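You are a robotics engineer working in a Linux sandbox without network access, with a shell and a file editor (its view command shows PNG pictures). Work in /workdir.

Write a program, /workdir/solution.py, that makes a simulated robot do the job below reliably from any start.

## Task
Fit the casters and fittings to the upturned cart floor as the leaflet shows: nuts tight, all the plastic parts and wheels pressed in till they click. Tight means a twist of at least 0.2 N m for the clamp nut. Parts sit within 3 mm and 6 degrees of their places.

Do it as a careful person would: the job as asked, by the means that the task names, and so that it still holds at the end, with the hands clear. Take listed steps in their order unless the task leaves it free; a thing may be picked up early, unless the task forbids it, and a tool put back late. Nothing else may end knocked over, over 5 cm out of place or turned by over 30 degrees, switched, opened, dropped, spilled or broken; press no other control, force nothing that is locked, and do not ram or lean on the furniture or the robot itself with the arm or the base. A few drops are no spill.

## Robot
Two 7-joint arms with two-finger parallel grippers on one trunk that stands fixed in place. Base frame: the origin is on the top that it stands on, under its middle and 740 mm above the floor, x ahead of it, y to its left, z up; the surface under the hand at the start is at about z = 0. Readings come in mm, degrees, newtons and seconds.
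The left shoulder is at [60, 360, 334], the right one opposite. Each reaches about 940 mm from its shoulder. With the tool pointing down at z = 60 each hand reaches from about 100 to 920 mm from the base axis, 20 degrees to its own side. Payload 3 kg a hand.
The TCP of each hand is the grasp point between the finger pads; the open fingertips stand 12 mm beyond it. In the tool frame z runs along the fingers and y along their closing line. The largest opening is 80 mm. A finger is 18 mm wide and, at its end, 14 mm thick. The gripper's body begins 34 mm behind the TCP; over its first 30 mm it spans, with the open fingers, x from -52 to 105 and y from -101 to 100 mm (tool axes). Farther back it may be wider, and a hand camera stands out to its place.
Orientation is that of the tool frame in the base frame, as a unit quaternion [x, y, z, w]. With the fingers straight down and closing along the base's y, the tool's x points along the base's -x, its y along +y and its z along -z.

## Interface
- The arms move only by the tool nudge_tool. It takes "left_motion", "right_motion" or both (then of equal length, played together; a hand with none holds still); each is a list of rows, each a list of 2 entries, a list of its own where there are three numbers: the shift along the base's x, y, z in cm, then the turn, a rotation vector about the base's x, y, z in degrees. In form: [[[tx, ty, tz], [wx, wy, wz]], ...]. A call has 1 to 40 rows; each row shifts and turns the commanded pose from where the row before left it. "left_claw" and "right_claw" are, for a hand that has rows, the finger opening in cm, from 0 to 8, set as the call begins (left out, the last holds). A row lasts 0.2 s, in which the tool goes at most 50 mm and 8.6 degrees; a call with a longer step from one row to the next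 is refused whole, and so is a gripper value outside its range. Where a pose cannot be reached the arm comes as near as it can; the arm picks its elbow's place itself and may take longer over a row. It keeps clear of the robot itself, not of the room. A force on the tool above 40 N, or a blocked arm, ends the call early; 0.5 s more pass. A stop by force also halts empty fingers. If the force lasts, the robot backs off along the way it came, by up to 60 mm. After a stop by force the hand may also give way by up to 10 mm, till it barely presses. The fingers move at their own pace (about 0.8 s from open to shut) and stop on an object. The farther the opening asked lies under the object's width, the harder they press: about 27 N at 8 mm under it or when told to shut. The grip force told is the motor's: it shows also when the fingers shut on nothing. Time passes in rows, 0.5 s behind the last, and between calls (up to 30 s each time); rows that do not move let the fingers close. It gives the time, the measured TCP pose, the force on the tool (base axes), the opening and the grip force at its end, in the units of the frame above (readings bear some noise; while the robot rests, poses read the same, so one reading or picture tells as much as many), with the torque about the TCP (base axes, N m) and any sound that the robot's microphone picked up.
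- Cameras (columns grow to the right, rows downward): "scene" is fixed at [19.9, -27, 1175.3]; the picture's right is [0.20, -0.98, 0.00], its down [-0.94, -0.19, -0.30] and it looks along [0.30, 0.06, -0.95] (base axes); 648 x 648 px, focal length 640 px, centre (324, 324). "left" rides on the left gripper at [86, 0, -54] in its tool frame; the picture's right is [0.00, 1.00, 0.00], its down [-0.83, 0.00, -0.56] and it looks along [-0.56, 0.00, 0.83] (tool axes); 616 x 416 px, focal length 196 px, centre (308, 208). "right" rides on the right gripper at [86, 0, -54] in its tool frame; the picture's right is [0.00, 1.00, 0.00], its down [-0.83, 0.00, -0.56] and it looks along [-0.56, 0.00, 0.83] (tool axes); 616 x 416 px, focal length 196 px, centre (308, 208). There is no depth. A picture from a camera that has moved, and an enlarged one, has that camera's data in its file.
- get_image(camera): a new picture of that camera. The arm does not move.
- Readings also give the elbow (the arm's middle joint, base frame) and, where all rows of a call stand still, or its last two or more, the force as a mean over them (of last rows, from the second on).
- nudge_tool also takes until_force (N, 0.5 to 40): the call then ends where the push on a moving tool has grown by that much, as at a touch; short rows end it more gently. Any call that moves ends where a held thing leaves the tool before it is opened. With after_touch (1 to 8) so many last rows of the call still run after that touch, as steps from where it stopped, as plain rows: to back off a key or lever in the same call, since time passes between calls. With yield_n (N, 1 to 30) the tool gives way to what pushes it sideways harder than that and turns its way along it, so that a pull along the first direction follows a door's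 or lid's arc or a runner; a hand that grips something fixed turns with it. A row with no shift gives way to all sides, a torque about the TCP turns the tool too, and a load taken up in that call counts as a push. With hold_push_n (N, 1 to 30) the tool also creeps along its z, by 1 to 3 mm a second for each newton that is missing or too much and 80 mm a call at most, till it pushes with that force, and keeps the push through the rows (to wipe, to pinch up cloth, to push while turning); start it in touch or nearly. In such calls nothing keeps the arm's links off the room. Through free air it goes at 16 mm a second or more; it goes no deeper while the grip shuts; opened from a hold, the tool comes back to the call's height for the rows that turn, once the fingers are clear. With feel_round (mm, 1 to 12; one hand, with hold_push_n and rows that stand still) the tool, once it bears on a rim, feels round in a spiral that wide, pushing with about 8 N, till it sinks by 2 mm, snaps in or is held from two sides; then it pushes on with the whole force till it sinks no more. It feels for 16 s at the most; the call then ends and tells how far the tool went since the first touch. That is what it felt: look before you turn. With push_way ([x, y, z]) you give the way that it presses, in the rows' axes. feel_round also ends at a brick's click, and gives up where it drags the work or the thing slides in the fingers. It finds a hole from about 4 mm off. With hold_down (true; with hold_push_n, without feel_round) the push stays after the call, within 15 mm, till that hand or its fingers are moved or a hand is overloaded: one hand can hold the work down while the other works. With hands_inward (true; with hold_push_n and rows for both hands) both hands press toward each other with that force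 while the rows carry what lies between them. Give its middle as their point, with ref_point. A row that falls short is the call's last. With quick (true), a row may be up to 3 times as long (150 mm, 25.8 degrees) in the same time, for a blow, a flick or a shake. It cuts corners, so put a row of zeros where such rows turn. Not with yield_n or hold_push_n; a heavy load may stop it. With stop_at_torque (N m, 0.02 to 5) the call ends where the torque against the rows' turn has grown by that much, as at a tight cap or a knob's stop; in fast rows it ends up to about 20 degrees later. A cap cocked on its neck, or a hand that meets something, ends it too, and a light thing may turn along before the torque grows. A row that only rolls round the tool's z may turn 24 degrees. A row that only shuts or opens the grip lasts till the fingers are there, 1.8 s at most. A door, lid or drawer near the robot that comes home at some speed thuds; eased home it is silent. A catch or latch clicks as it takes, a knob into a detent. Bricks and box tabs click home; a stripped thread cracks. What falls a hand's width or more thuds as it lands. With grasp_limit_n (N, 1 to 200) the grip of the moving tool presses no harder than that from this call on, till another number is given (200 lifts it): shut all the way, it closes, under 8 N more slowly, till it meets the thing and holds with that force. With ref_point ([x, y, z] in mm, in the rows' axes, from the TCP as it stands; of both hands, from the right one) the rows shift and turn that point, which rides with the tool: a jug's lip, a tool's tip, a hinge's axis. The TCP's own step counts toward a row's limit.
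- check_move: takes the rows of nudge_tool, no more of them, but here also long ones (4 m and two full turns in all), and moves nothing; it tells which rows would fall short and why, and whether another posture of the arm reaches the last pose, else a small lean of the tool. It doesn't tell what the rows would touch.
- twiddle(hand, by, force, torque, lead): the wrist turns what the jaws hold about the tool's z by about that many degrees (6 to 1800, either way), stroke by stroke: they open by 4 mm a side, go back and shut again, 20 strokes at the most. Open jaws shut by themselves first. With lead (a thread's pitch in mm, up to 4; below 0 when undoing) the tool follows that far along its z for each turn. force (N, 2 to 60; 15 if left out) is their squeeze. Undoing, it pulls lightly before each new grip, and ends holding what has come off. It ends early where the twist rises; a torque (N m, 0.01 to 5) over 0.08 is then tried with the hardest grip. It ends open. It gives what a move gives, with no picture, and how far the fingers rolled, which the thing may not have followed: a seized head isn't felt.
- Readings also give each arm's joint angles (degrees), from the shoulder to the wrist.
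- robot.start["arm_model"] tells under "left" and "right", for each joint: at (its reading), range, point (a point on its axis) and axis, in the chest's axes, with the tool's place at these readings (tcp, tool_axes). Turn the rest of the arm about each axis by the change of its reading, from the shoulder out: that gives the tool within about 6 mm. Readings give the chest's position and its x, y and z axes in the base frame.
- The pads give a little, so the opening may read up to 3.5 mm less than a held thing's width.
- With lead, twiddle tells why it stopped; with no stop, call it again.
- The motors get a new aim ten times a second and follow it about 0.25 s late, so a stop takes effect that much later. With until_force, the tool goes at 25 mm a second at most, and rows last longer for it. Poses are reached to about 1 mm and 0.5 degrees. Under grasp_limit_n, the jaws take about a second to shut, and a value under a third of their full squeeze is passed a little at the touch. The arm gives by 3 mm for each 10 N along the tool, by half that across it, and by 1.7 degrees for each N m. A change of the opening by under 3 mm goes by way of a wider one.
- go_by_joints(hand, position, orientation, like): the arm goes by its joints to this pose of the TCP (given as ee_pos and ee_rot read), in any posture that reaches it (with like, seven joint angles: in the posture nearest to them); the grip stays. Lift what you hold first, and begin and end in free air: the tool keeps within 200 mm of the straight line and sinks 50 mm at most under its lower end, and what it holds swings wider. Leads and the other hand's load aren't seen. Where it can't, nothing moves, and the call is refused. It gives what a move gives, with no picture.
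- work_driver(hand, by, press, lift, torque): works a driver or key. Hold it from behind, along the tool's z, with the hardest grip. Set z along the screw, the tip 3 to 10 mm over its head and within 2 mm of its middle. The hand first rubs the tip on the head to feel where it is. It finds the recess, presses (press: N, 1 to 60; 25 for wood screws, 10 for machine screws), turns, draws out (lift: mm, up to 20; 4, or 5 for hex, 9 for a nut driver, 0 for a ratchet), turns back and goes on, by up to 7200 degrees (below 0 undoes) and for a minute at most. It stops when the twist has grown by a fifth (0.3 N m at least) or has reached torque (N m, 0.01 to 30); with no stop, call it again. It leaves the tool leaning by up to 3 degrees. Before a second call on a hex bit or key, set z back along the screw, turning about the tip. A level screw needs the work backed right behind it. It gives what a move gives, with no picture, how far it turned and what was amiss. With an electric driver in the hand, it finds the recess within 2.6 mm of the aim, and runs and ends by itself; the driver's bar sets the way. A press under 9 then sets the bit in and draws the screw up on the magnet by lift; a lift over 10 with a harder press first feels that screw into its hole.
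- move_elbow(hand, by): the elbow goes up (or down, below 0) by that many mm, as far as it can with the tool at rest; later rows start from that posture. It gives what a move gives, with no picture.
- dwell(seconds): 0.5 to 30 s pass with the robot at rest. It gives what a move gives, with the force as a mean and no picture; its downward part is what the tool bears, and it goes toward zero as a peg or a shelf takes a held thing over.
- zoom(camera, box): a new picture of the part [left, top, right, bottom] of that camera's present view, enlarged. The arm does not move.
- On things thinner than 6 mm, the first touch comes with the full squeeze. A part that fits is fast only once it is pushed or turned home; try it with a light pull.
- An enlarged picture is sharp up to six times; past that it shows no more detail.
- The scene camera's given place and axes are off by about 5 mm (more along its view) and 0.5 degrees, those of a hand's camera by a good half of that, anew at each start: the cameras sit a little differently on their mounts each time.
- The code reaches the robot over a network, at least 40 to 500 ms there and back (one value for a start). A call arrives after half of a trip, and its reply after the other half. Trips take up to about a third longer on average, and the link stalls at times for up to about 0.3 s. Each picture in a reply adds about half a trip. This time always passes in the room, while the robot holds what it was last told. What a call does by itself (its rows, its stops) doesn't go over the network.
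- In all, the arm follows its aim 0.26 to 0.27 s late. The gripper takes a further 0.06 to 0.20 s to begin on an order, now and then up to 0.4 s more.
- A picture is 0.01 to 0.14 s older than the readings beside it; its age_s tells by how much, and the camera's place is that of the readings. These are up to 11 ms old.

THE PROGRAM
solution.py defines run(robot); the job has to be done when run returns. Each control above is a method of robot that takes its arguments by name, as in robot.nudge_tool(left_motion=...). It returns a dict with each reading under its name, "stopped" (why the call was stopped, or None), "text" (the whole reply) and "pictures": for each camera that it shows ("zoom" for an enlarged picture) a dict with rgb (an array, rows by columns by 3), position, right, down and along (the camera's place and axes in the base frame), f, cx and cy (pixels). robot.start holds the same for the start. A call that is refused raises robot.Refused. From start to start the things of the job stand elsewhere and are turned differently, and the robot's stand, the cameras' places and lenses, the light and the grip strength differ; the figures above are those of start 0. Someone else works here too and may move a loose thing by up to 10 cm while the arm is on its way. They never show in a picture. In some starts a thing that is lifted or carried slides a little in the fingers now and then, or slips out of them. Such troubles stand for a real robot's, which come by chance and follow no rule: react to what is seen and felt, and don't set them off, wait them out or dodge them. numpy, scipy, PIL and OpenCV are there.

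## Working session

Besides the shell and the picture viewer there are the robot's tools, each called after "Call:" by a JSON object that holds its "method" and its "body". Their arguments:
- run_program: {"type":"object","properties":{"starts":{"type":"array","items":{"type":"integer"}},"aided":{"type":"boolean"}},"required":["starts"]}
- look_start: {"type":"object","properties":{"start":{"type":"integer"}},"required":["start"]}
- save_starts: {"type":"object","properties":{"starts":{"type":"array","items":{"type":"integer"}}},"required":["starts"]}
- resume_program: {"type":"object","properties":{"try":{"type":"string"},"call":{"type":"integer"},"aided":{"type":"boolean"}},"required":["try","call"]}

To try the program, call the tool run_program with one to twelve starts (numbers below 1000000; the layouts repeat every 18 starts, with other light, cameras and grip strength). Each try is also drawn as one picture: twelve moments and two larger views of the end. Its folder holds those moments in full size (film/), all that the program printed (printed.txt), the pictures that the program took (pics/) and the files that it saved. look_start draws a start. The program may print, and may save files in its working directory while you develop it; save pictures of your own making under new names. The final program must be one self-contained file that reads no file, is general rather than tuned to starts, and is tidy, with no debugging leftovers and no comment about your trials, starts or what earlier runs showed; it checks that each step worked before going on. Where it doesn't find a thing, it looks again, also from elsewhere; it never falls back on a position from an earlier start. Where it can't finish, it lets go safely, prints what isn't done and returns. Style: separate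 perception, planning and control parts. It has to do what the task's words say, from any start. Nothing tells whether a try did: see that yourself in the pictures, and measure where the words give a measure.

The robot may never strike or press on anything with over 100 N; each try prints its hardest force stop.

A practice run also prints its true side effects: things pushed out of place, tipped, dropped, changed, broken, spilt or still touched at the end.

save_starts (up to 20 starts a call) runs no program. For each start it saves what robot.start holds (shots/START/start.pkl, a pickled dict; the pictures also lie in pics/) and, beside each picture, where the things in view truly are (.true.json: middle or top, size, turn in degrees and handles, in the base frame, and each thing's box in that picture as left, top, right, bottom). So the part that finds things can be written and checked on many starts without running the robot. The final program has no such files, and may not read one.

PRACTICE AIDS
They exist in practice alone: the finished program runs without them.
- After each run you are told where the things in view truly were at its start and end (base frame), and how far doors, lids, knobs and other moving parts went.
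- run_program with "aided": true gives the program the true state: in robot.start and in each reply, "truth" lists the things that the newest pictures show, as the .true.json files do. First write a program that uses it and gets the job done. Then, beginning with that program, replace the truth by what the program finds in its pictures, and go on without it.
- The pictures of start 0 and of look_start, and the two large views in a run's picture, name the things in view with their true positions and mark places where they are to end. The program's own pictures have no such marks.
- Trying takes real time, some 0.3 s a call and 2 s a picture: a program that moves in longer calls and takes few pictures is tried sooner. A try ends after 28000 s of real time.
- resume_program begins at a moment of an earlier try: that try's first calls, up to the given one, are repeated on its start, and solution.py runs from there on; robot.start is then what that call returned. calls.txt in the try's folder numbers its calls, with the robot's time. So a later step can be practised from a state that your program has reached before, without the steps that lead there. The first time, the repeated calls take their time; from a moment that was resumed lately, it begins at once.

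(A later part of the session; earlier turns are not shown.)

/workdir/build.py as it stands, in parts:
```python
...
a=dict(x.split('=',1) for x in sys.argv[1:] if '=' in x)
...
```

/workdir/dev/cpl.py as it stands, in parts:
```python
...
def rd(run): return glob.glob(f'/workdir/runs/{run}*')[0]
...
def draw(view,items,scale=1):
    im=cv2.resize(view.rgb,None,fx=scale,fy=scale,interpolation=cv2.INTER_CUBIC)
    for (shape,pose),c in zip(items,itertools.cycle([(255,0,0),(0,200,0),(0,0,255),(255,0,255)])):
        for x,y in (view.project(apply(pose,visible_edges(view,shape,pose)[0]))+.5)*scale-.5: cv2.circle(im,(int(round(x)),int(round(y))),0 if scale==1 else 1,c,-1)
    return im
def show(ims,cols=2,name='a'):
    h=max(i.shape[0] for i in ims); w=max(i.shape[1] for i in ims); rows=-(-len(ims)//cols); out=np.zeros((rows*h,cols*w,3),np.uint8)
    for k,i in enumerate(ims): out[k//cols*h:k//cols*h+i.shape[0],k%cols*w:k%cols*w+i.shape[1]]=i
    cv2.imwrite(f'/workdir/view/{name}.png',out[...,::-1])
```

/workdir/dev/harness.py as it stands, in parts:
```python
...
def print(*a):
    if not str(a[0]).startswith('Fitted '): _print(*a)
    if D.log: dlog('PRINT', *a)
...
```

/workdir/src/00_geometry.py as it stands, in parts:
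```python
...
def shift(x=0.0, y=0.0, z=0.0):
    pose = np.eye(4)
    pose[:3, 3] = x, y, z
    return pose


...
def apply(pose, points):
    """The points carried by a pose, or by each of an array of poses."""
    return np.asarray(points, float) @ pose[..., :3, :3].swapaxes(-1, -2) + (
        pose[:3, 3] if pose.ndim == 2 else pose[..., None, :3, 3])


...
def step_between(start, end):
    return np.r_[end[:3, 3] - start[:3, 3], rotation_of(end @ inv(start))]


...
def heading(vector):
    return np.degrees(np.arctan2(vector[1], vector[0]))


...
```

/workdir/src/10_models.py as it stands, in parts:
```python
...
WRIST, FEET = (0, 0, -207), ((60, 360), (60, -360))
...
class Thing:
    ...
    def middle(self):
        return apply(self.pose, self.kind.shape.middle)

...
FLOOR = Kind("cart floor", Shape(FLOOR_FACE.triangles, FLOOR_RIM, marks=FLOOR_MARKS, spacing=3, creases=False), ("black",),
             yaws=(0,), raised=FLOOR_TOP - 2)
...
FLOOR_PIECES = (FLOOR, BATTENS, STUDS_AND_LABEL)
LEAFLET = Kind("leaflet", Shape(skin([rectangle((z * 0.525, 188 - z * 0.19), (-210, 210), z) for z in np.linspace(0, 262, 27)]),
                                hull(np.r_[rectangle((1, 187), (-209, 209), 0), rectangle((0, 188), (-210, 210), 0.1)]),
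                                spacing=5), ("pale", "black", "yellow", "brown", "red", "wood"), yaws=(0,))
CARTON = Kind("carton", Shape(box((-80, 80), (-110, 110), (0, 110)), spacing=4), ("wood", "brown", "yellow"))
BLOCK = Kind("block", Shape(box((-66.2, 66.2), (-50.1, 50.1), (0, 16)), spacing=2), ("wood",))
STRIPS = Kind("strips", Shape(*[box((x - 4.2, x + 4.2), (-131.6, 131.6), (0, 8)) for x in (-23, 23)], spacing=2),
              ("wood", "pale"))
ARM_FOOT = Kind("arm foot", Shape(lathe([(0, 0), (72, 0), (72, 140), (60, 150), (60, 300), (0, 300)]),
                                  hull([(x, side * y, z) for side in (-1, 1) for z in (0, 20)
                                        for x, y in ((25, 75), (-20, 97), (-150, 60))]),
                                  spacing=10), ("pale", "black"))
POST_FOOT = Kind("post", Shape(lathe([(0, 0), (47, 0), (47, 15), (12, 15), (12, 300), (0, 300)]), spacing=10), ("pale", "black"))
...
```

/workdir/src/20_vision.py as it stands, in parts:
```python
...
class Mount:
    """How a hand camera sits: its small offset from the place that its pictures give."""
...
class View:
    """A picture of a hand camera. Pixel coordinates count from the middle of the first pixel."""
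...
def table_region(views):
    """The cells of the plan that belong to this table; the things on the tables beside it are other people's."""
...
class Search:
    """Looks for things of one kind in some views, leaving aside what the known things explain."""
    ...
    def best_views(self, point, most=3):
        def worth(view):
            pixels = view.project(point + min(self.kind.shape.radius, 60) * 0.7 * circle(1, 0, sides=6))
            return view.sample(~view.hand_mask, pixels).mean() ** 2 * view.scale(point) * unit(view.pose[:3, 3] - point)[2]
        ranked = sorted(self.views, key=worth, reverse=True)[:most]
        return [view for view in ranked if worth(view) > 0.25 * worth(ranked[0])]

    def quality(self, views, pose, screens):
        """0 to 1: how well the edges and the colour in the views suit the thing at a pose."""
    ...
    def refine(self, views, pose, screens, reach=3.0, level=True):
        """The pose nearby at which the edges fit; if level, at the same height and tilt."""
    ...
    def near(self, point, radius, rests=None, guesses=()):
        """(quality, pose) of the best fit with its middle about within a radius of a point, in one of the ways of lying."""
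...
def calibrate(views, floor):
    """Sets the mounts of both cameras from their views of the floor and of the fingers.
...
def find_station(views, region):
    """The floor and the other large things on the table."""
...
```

```bash
cd /workdir/dev && export OMP_NUM_THREADS=1 OPENBLAS_NUM_THREADS=1 && cat > bear.py <<'E'
from cpl import *
import json,os,time
def load(run):
    d=rd(run); fs=sorted(glob.glob(d+'/pics/*.png'),key=lambda f:int(os.path.basename(f).split('_')[0]))
    fs=[f for f in fs if not os.path.basename(f).startswith('000')][:16]
    m={'left':Mount(),'right':Mount()}; out=[]
    for i,f in enumerate(fs):
        j=json.load(open(f[:-4]+'.json')); j['rgb']=cv2.imread(f)[...,::-1]
        name=('left' if 'left' in f else 'right') if i<8 else ('right' if i<12 else 'left')
        for k in ('right','down','along','position'): j[k]=np.array(j[k],float)
        out.append(View(j,m[name],80.0))
    return out[:8],out[8:],m
if __name__=='__main__':
  for run in sys.argv[1:]:
    t=time.time(); views,close,m=load(run); region=table_region(views); things=find_station(views,region)
    known=[Thing(ARM_FOOT, shift(*foot)) for foot in FEET] + [Thing(POST_FOOT, shift())]
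    print(run,[ (t.kind.name,t.middle.round(0).tolist()) for t in things[3:]])
    floor=next(t.pose for t in things if t.kind is FLOOR); q,floor=calibrate(close,floor); print('cal',q,[x.error.round(1) for x in m.values()])
    ims=[]
    for thing in things:
        if thing.kind in (BLOCK,STRIPS,LEAFLET,CARTON):
            s=Search(views,thing.kind,[o for o in things if o is not thing]); bv=s.best_views(thing.middle); p=s.refine(bv,thing.pose,None,5)
            print('  ',thing.kind.name,'q0 %.2f q1 %.2f'%(s.quality(bv,thing.pose,None),s.quality(bv,p,None)),step_between(thing.pose,p).round(1),heading(p[:,0]).round(1))
            if thing.kind is BLOCK: ims+=[draw(v,[(BLOCK.shape,p)],2) for v in bv[:2]]
    if ims: show(ims,2,run)
    print(time.time()-t)
E
python bear.py 049_start54 & python bear.py 046_start37 046_start38; wait; sed -n 283,310p ../src/20_vision.py
```

```text
049_start54 [('cart floor', [414.0, 93.0, 26.0]), ('battens', [414.0, 93.0, 7.0]), ('studs and label', [404.0, 117.0, 26.0]), ('leaflet', [669.0, 93.0, 131.0]), ('block', [469.0, -274.0, 8.0]), ('strips', [286.0, -220.0, 4.0]), ('carton', [718.0, 532.0, 55.0])]
= calibrate .,(426.9,93.0,0.0 y-0.1 p180.0) -> [0.74,(427.1,96.2,0.0 y-0.0 p180.0)]
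cal 0.7352169248337136 [array([ 3. , -0.4, -1.7,  0. ,  0.1,  0.1]), array([ 2.6, -2.9,  2. ,  0.7, -0.1, -0.1])]
   leaflet q0 0.64 q1 0.67 [-0.6  3.   0.   0.   0.  -0. ] 0.1
   block q0 0.49 q1 0.49 [ 2.7  2.6  0.   0.   0.  -0.1] 179.9
   strips q0 0.15 q1 0.10 [1.3 0.3 0.  0.  0.  0.1] 0.0
   carton q0 0.61 q1 0.64 [-0.2  3.1  0.   0.   0.  -0.2] -4.0
14.519943714141846
046_start37 [('cart floor', [409.0, 94.0, 26.0]), ('battens', [410.0, 94.0, 7.0]), ('studs and label', [400.0, 118.0, 26.0]), ('leaflet', [664.0, 92.0, 131.0]), ('block', [461.0, -277.0, 8.0]), ('strips', [278.0, -222.0, 4.0]), ('carton', [714.0, 533.0, 55.0])]
= calibrate .,(422.9,94.4,0.0 y-0.1 p180.0) -> [0.74,(427.0,95.8,0.0 y-0.1 p180.0)]
cal 0.7383510377681578 [array([ 1.4,  3.6, -1.4, -0.1,  0.1, -0.1]), array([ 2. ,  1.4, -1.6, -0. ,  0.3,  0.1])]
   leaflet q0 0.53 q1 0.72 [4.6 2.8 0.  0.  0.  0.2] -0.1
   block q0 0.61 q1 0.79 [ 1.2  4.3  0.   0.   0.  -0.1] -179.9
   strips q0 0.78 q1 0.75 [1.1 0.6 0.  0.  0.  0. ] -0.0
   carton q0 0.56 q1 0.67 [3.7 1.6 0.  0.  0.  0.1] -4.1
15.994277715682983
046_start38 [('cart floor', [415.0, 98.0, 26.0]), ('battens', [415.0, 98.0, 7.0]), ('studs and label', [405.0, 121.0, 26.0]), ('leaflet', [670.0, 97.0, 131.0]), ('block', [465.0, -272.0, 8.0]), ('strips', [281.0, -216.0, 4.0]), ('carton', [721.0, 535.0, 55.0])]
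= calibrate .,(428.4,97.5,0.0 y-0.3 p180.0) -> [0.72,(427.0,95.8,0.0 y-0.0 p180.0)]
cal 0.7220785160214845 [array([-1.1,  0.1, -1.8,  0.2,  0. , -0.2]), array([-1.7, -0.3, -2. ,  0.4,  0.2,  0.1])]
   leaflet q0 0.69 q1 0.69 [-1.2 -0.6  0.   0.   0.   0.1] 0.1
   block q0 0.72 q1 0.79 [-3.4  0.3  0.   0.   0.  -0.3] 179.9
   strips q0 0.51 q1 0.77 [-2.8  0.1  0.   0.   0.   0. ] 0.0
   carton q0 0.63 q1 0.62 [-2.3 -0.4  0.   0.   0.   0. ] 176.0
13.850383996963501


class Search:
    """Looks for things of one kind in some views, leaving aside what the known things explain."""

    def __init__(self, views, kind, known):
        self.views, self.kind, self.known = views, kind, known
        self._evidence = {}

    def evidence(self, view):
        """From -1 (another colour) over 0 (hidden or explained) to 1 (the kind's colour), for each pixel."""
        if view not in self._evidence:
            match = view.coloured(self.kind.colours)
            evidence = match + view.coloured(self.kind.colours + self.kind.trim) - 1
            for thing in self.known:
                area = view.outline(thing)
                theirs = np.max([view.colours[name].flat[area] for name in thing.kind.colours + thing.kind.trim], axis=0) / 255
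                evidence.flat[area] = match.flat[area] = match.flat[area] * ramp(theirs, 0.4, 0.1)
            self._evidence[view] = np.where(view.hand_mask, 0, evidence).astype(np.float32)
        return self._evidence[view]

    def screens(self, point):
        """The triangles of the known things that may hide something at a point."""
        near = [thing.triangles for thing in self.known
                if norm(thing.middle - point) < thing.kind.shape.radius + self.kind.shape.radius + 25]
        return np.concatenate(near) if near else None

    def has_room(self, pose):
```

View /workdir/view/049_start54.png

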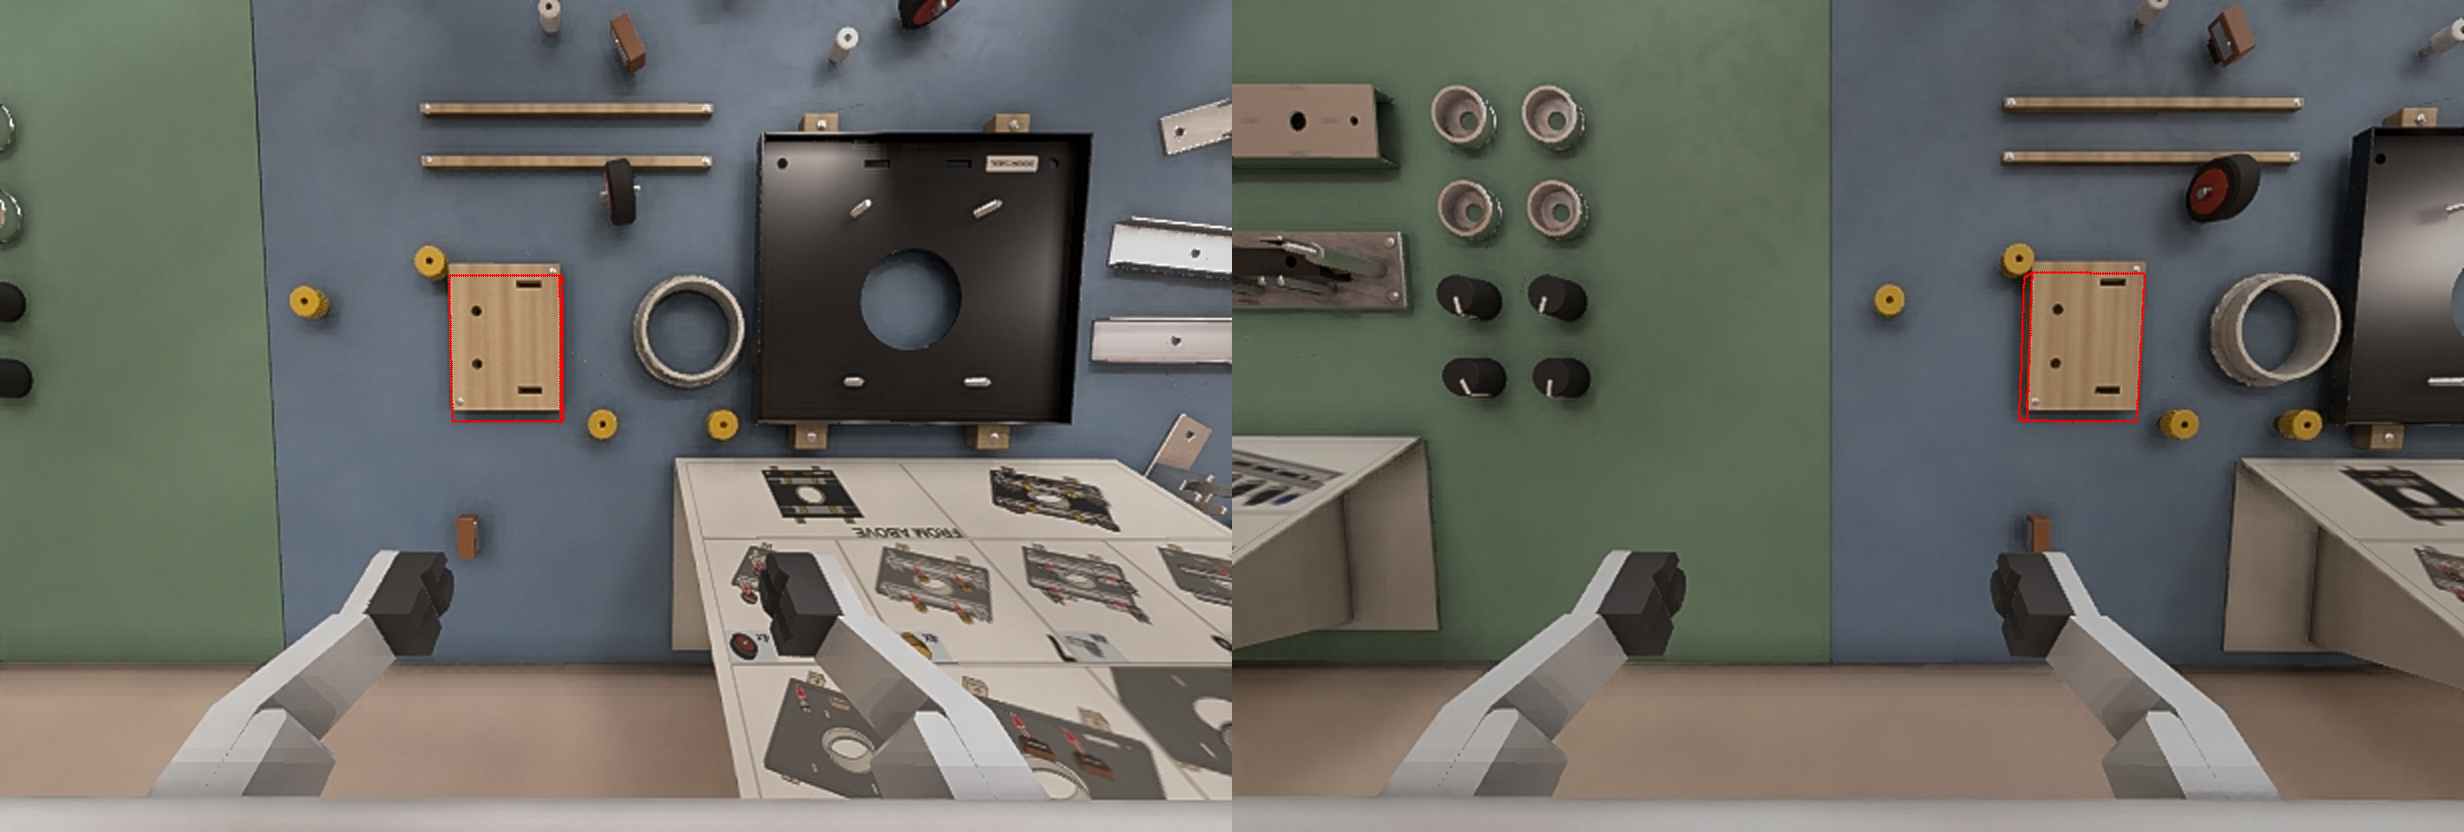

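```bash
cd /workdir/dev && export OMP_NUM_THREADS=1 OPENBLAS_NUM_THREADS=1 && cat > bear2.py <<'E'
from bear import *
cv2.setNumThreads(1)
for run in sys.argv[1:]:
    views,close,m=load(run); region=table_region(views); things=find_station(views,region)
    floor=next(t.pose for t in things if t.kind is FLOOR); q,floor=calibrate(close,floor)
    things = [Thing(thing.kind, floor if thing.kind in FLOOR_PIECES else thing.pose) for thing in things]
    out=f'{run} cal {q:.2f} '; t=time.time()
    for thing in things:
        if thing.kind in (BLOCK,STRIPS,LEAFLET,CARTON):
            s=Search(views,thing.kind,[o for o in things if o is not thing]); bv=s.best_views(thing.middle); p=s.refine(bv,thing.pose,None,5)
            q1=s.quality(bv,p,None)
            q2,p2=s.near(thing.middle,14,guesses=[thing.pose,p])
            rel=lambda p: None if p is None else (apply(p,thing.kind.shape.middle)-floor[:3,3])[:2].round().astype(int).tolist()
            out+=f'| {thing.kind.name[:3]} {q1:.2f}{rel(p)}>{q2:.2f}{rel(p2)} '
    print(out,f'{time.time()-t:.1f}s',flush=True)
E
(python bear2.py 049_start54 049_start53 049_start55 048_start46 048_start47 048_start49 046_start39| grep -v '^=') & (python bear2.py 049_start56 049_start57 049_start58 048_start50 048_start51 048_start52 046_start40 | grep -v '^='); wait
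```

```text
Traceback (most recent call last):
  File "/workdir/dev/bear2.py", line 12, in <module>
    q2,p2=s.near(thing.middle,14,guesses=[thing.pose,p])
          ~~~~~~^^^^^^^^^^^^^^^^^^^^^^^^^^^^^^^^^^^^^^^^
TypeError: _nr() got an unexpected keyword argument 'guesses'
Traceback (most recent call last):
  File "/workdir/dev/bear2.py", line 12, in <module>
    q2,p2=s.near(thing.middle,14,guesses=[thing.pose,p])
          ~~~~~~^^^^^^^^^^^^^^^^^^^^^^^^^^^^^^^^^^^^^^^^
TypeError: _nr() got an unexpected keyword argument 'guesses'
```

```bash
cd /workdir && cat build.py; cat dev/exp.py 2>/dev/null | head -30; for r in 46 47 49 50 51 52; do echo $r; grep "CP pivot\|CP axle" runs/048_start$r/log.txt | head -3; done; python - <<'E'
import glob,os,json,cv2,numpy as np
r='runs/049_start55'
fs=[f for f in sorted(glob.glob(r+'/pics/*.png'),key=lambda f:int(os.path.basename(f).split('_')[0])) if 200<int(os.path.basename(f).split('_')[0])<420][:25]
ims=[]
for f in fs:
    im=cv2.resize(cv2.imread(f),(385,260)); cv2.putText(im,os.path.basename(f)[:3],(4,20),0,0.7,(0,255,255),2); ims.append(im)
while len(ims)%5: ims.append(ims[0]*0)
cv2.imwrite('view/a.png',np.vstack([np.hstack(ims[i:i+5]) for i in range(0,len(ims),5)]))
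E
```

```text
import sys,glob
s=''.join(open(f).read() for f in sorted(glob.glob('/workdir/src/*.py')))
a=dict(x.split('=',1) for x in sys.argv[1:] if '=' in x)
if 'final' not in sys.argv:
    cp=a.get('cp'); cp=cp and glob.glob(f"/workdir/runs/{cp.split(':')[0]}*/cp{cp.split(':')[1]}.pkl")[0]
    s+=f"\nQUICK={'quick' in sys.argv}\nRESUME={cp!r}\nSTOP={a.get('stop','').replace('_',' ').split(',') if 'stop' in a else None!r}\n"+open('/workdir/dev/harness.py').read()+(open(a['x']).read() if 'x' in a else '')
compile(s,'solution.py','exec'); open('/workdir/solution.py','w').write(s)
46
[147 t277 r337] CP pivot bush [308.58 215.41   7.  ]
[183 t338 r385] CP pivot bush [308.84 -24.59   7.  ]
[218 t423 r496] CP pivot bush [308.84 -24.59   7.  ]
47
[147 t294 r329] CP pivot bush [308.92  16.23   7.  ]
[183 t361 r379] CP pivot bush [ 308.62 -223.77    7.  ]
[223 t430 r423] CP axle rail [ 501.87 -104.02   17.  ]
49
[144 t249 r331] CP pivot bush [309.31 216.41   7.  ]
[188 t312 r380] CP pivot bush [308.81 -23.58   7.  ]
[209 t384 r468] CP pivot bush [308.81 -23.58   7.  ]
50
[247 t404 r491] CP pivot bush [308.8  216.24   7.  ]
[283 t458 r554] CP pivot bush [308.75 -23.76   7.  ]
[317 t519 r608] CP axle rail [501.88  96.2   17.  ]
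51
[324 t583 r672] CP pivot bush [309.43  15.82   7.  ]
[366 t642 r725] CP pivot bush [ 308.96 -224.18    7.  ]
[403 t716 r790] CP axle rail [ 502.29 -104.56   17.  ]
52
[144 t230 r313] CP pivot bush [308.82 116.3    7.  ]
[192 t318 r394] CP pivot bush [308.82 116.3    7.  ]
[230 t381 r441] CP pivot bush [ 308.45 -123.7     7.  ]
```

View /workdir/view/a.png

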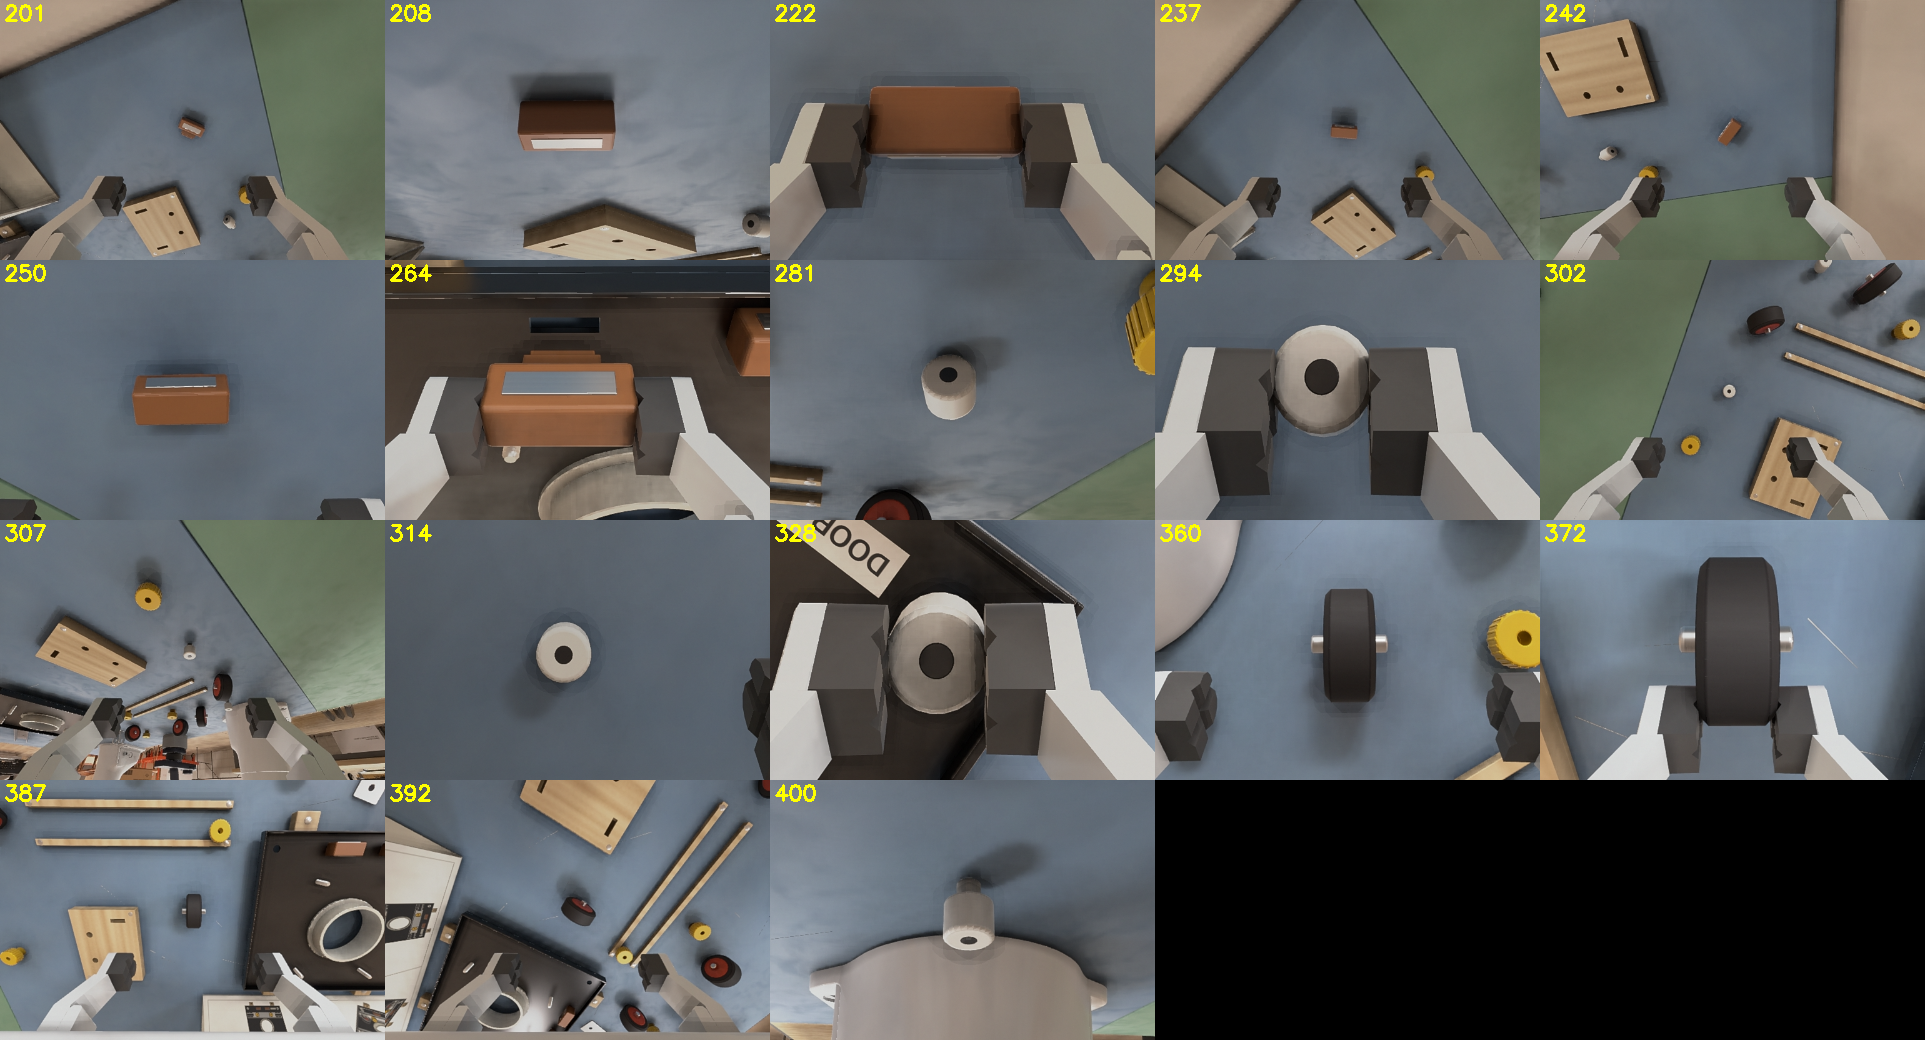

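```bash
cd /workdir/dev && export OMP_NUM_THREADS=1 OPENBLAS_NUM_THREADS=1 && sed -i 's/s.near(thing.middle,14,guesses=\[thing.pose,p\])/s.near(thing.middle,14,None,[thing.pose])/' bear2.py
(python bear2.py 049_start54 049_start53 049_start55 048_start46 048_start47 048_start49 046_start39| grep -v '^=') & (python bear2.py 049_start56 049_start57 049_start58 048_start50 048_start51 048_start52 046_start40 | grep -v '^='); wait
```

```text
Traceback (most recent call last):
  File "/workdir/dev/bear2.py", line 15, in <module>
    print(out,f'{time.time()-t:.1f}s',flush=True)
    ~~~~~^^^^^^^^^^^^^^^^^^^^^^^^^^^^^^^^^^^^^^^^
TypeError: print() got an unexpected keyword argument 'flush'
Traceback (most recent call last):
  File "/workdir/dev/bear2.py", line 15, in <module>
    print(out,f'{time.time()-t:.1f}s',flush=True)
    ~~~~~^^^^^^^^^^^^^^^^^^^^^^^^^^^^^^^^^^^^^^^^
TypeError: print() got an unexpected keyword argument 'flush'
```

```bash
cd /workdir && python - <<'E'
import glob,os,json,cv2,numpy as np
r='runs/049_start55'
fs=[f for f in sorted(glob.glob(r+'/pics/*.png'),key=lambda f:int(os.path.basename(f).split('_')[0])) if 400<int(os.path.basename(f).split('_')[0])][:30]
ims=[]
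for f in fs:
    j=json.load(open(f[:-4]+'.json')); print(os.path.basename(f), j['position'], j['along'], j['f'])
    im=cv2.resize(cv2.imread(f),(385,260)); cv2.putText(im,os.path.basename(f)[:3],(4,20),0,0.7,(0,255,255),2); ims.append(im)
while len(ims)%5: ims.append(ims[0]*0)
cv2.imwrite('view/a.png',np.vstack([np.hstack(ims[i:i+5]) for i in range(0,len(ims),5)]))
E
```

```text
423_zoom.png [558.4, -252.0, 241.0] [0.1655, -0.2881, -0.9432] 262.9
429_zoom.png [559.4, -391.1, 241.3] [0.1636, 0.2873, -0.9438] 261.8
433_zoom.png [358.6, -55.1, 167.2] [0.2815, 0.4822, -0.8297] 594.8
437_zoom.png [502.8, 25.3, 166.0] [-0.5636, 0.0005, -0.8261] 591.5
443_zoom.png [378.3, 76.2, 186.7] [0.1628, -0.2844, -0.9449] 594.4
449_zoom.png [626.5, -261.2, 147.5] [0.7117, -0.2583, -0.6533] 744.9
453_zoom.png [625.0, -370.6, 147.5] [0.7148, 0.2507, -0.6529] 740.8
459_zoom.png [747.7, -305.8, 176.4] [0.1758, -0.0628, -0.9824] 594.8
466_left.png [333.7, 450.3, 339.1] [0.0698, 0.0035, -0.9976] 195.9
467_right.png [331.9, -169.6, 339.1] [0.0775, -0.0015, -0.997] 195.9
469_left.png [512.8, 449.7, 379.3] [0.0729, -0.0023, -0.9973] 195.9
470_right.png [513.7, -170.4, 379.3] [0.0682, 0.0012, -0.9977] 195.9
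472_left.png [512.4, 149.8, 379.5] [0.0737, 0.0001, -0.9973] 195.9
473_right.png [512.3, -490.0, 378.2] [0.0766, 0.0048, -0.9971] 195.9
475_left.png [333.8, 149.5, 340.5] [0.0726, -0.0003, -0.9974] 195.9
476_right.png [333.5, -492.3, 339.4] [0.0762, 0.005, -0.9971] 195.9
482_zoom.png [618.1, -335.3, 147.9] [0.7558, -0.0082, -0.6548] 747.6
487_zoom.png [711.5, -277.1, 201.5] [0.3298, -0.2787, -0.902] 747.6
492_zoom.png [690.1, -412.8, 253.5] [0.3361, 0.2826, -0.8985] 950.2
496_zoom.png [689.3, -430.8, 253.5] [0.3358, 0.2828, -0.8985] 947.6
500_zoom.png [629.6, -298.4, 147.7] [0.7146, -0.258, -0.6503] 740.8
504_zoom.png [629.5, -409.8, 147.6] [0.7129, 0.2538, -0.6537] 744.9
508_zoom.png [224.8, -416.9, 209.1] [-0.4051, 0.1511, -0.9017] 209.9
513_zoom.png [116.4, -76.9, 227.8] [0.0577, 0.0464, -0.9973] 206.3
517_zoom.png [163.2, 219.7, 226.8] [-0.1455, 0.1233, -0.9816] 208.8
524_zoom.png [151.7, 602.8, 225.5] [-0.0957, -0.1647, -0.9817] 207.7
531_zoom.png [626.4, -354.4, 226.0] [0.1485, -0.118, -0.9819] 207.9
542_zoom.png [709.1, -348.7, 200.7] [0.3355, -0.2776, -0.9002] 740.8
546_zoom.png [628.1, -353.9, 148.4] [0.7093, -0.2606, -0.655] 747.6
550_zoom.png [619.8, -408.1, 148.2] [0.7568, 0.0009, -0.6537] 740.8
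```

View /workdir/view/a.png

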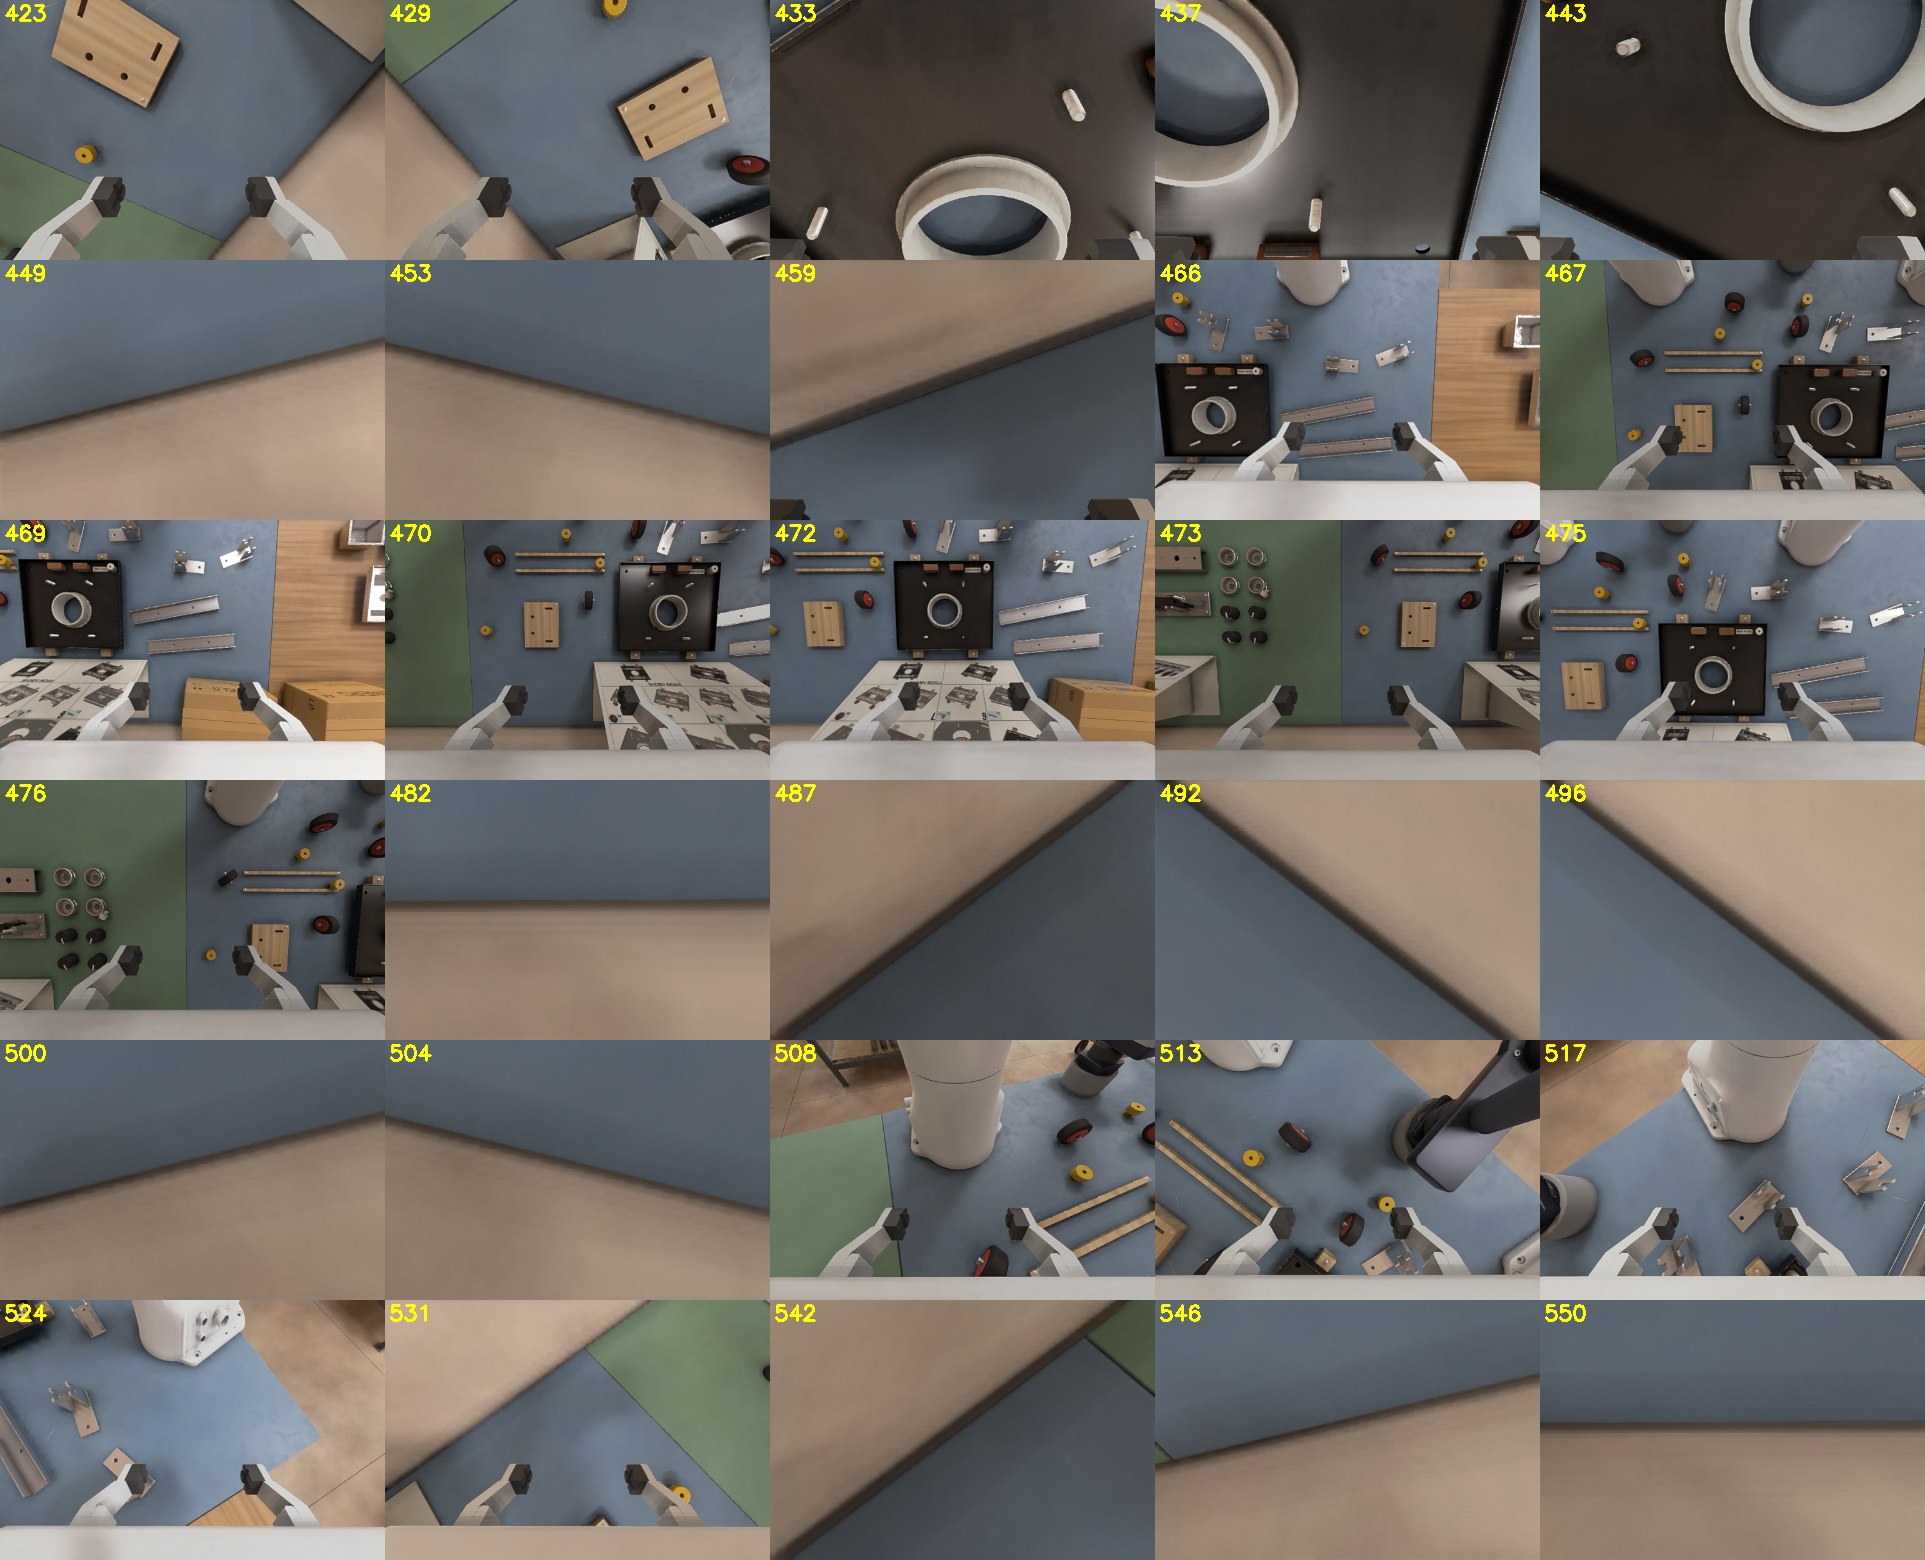

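```bash
cd /workdir/dev && export OMP_NUM_THREADS=1 OPENBLAS_NUM_THREADS=1 && sed -i 's/,flush=True//' bear2.py
(python -u bear2.py 049_start54 049_start53 049_start55 048_start46 048_start47 | grep -v '^=') & (python -u bear2.py 049_start56 049_start57 049_start58 048_start51 048_start52 | grep -v '^='); wait
```

```text
049_start54 cal 0.74 | lea 0.67[241, 0]>0.67[241, 0] | blo 0.49[45, -368]>0.76[35, -368] | str 0.10[-140, -316]>0.78[-148, -313] | car 0.64[291, 439]>0.65[291, 440]  1.7s
049_start53 cal 0.72 | lea 0.71[241, 1]>0.72[241, 1] | blo 0.81[35, -368]>0.81[35, -368] | str 0.78[-149, -312]>0.78[-149, -312] | car 0.61[291, 439]>0.61[291, 439]  1.5s
049_start55 cal 0.74 | lea 0.56[241, -6]>0.71[241, 0] | blo 0.77[35, -368]>0.77[35, -368] | str 0.76[-148, -313]>0.76[-148, -313] | car 0.66[291, 439]>0.66[291, 439]  1.7s
048_start46 cal 0.72 | lea 0.67[241, 0]>0.67[241, 0] | blo 0.77[35, -369]>0.77[35, -369] | str 0.64[-148, -313]>0.64[-148, -314] | car 0.69[290, 439]>0.70[291, 440]  1.9s
048_start47 cal 0.72 | lea 0.71[242, 1]>0.71[242, 1] | blo 0.83[35, -368]>0.83[35, -368] | str 0.82[-148, -312]>0.82[-148, -313] | car 0.59[291, 439]>0.60[291, 439]  1.9s
049_start56 cal 0.72 | lea 0.69[242, 0]>0.69[242, 1] | blo 0.80[35, -368]>0.80[35, -368] | str 0.77[-149, -312]>0.77[-149, -311] | car 0.65[291, 439]>0.66[291, 439]  1.7s
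049_start57 cal 0.72 | lea 0.68[242, 0]>0.68[242, 0] | blo 0.77[35, -367]>0.77[35, -367] | str 0.79[-148, -312]>0.79[-148, -311] | car 0.65[291, 439]>0.66[291, 439]  1.8s
049_start58 cal 0.72 | lea 0.71[242, 0]>0.71[242, 0] | blo 0.82[34, -368]>0.82[34, -368] | str 0.52[-146, -312]>0.78[-148, -313] | car 0.61[291, 439]>0.61[291, 439]  1.7s
048_start51 cal 0.70 | lea 0.71[242, 0]>0.71[242, 0] | blo 0.82[35, -368]>0.82[35, -368] | str 0.73[-148, -314]>0.77[-148, -313] | car 0.56[291, 439]>0.56[292, 439]  2.0s
048_start52 cal 0.74 | lea 0.81[242, 0]>0.81[242, 0] | blo 0.78[35, -368]>0.78[35, -368] | str 0.78[-148, -311]>0.78[-148, -312] | car 0.66[291, 438]>0.67[292, 438]  1.4s
```

```bash
cd /workdir && python - <<'E'
import cv2,numpy as np
a=cv2.imread('runs/049_start55/pics/476_right.png'); b=cv2.imread('runs/049_start55/pics/466_left.png'); c=cv2.imread('runs/049_start55/pics/473_right.png');d=cv2.imread('runs/049_start55/pics/469_left.png')
cv2.imwrite('view/a.png',cv2.resize(np.vstack([np.hstack([a,b]),np.hstack([c,d])]),None,fx=1.5,fy=1.5,interpolation=cv2.INTER_CUBIC))
E
```

```text
(no output)
```

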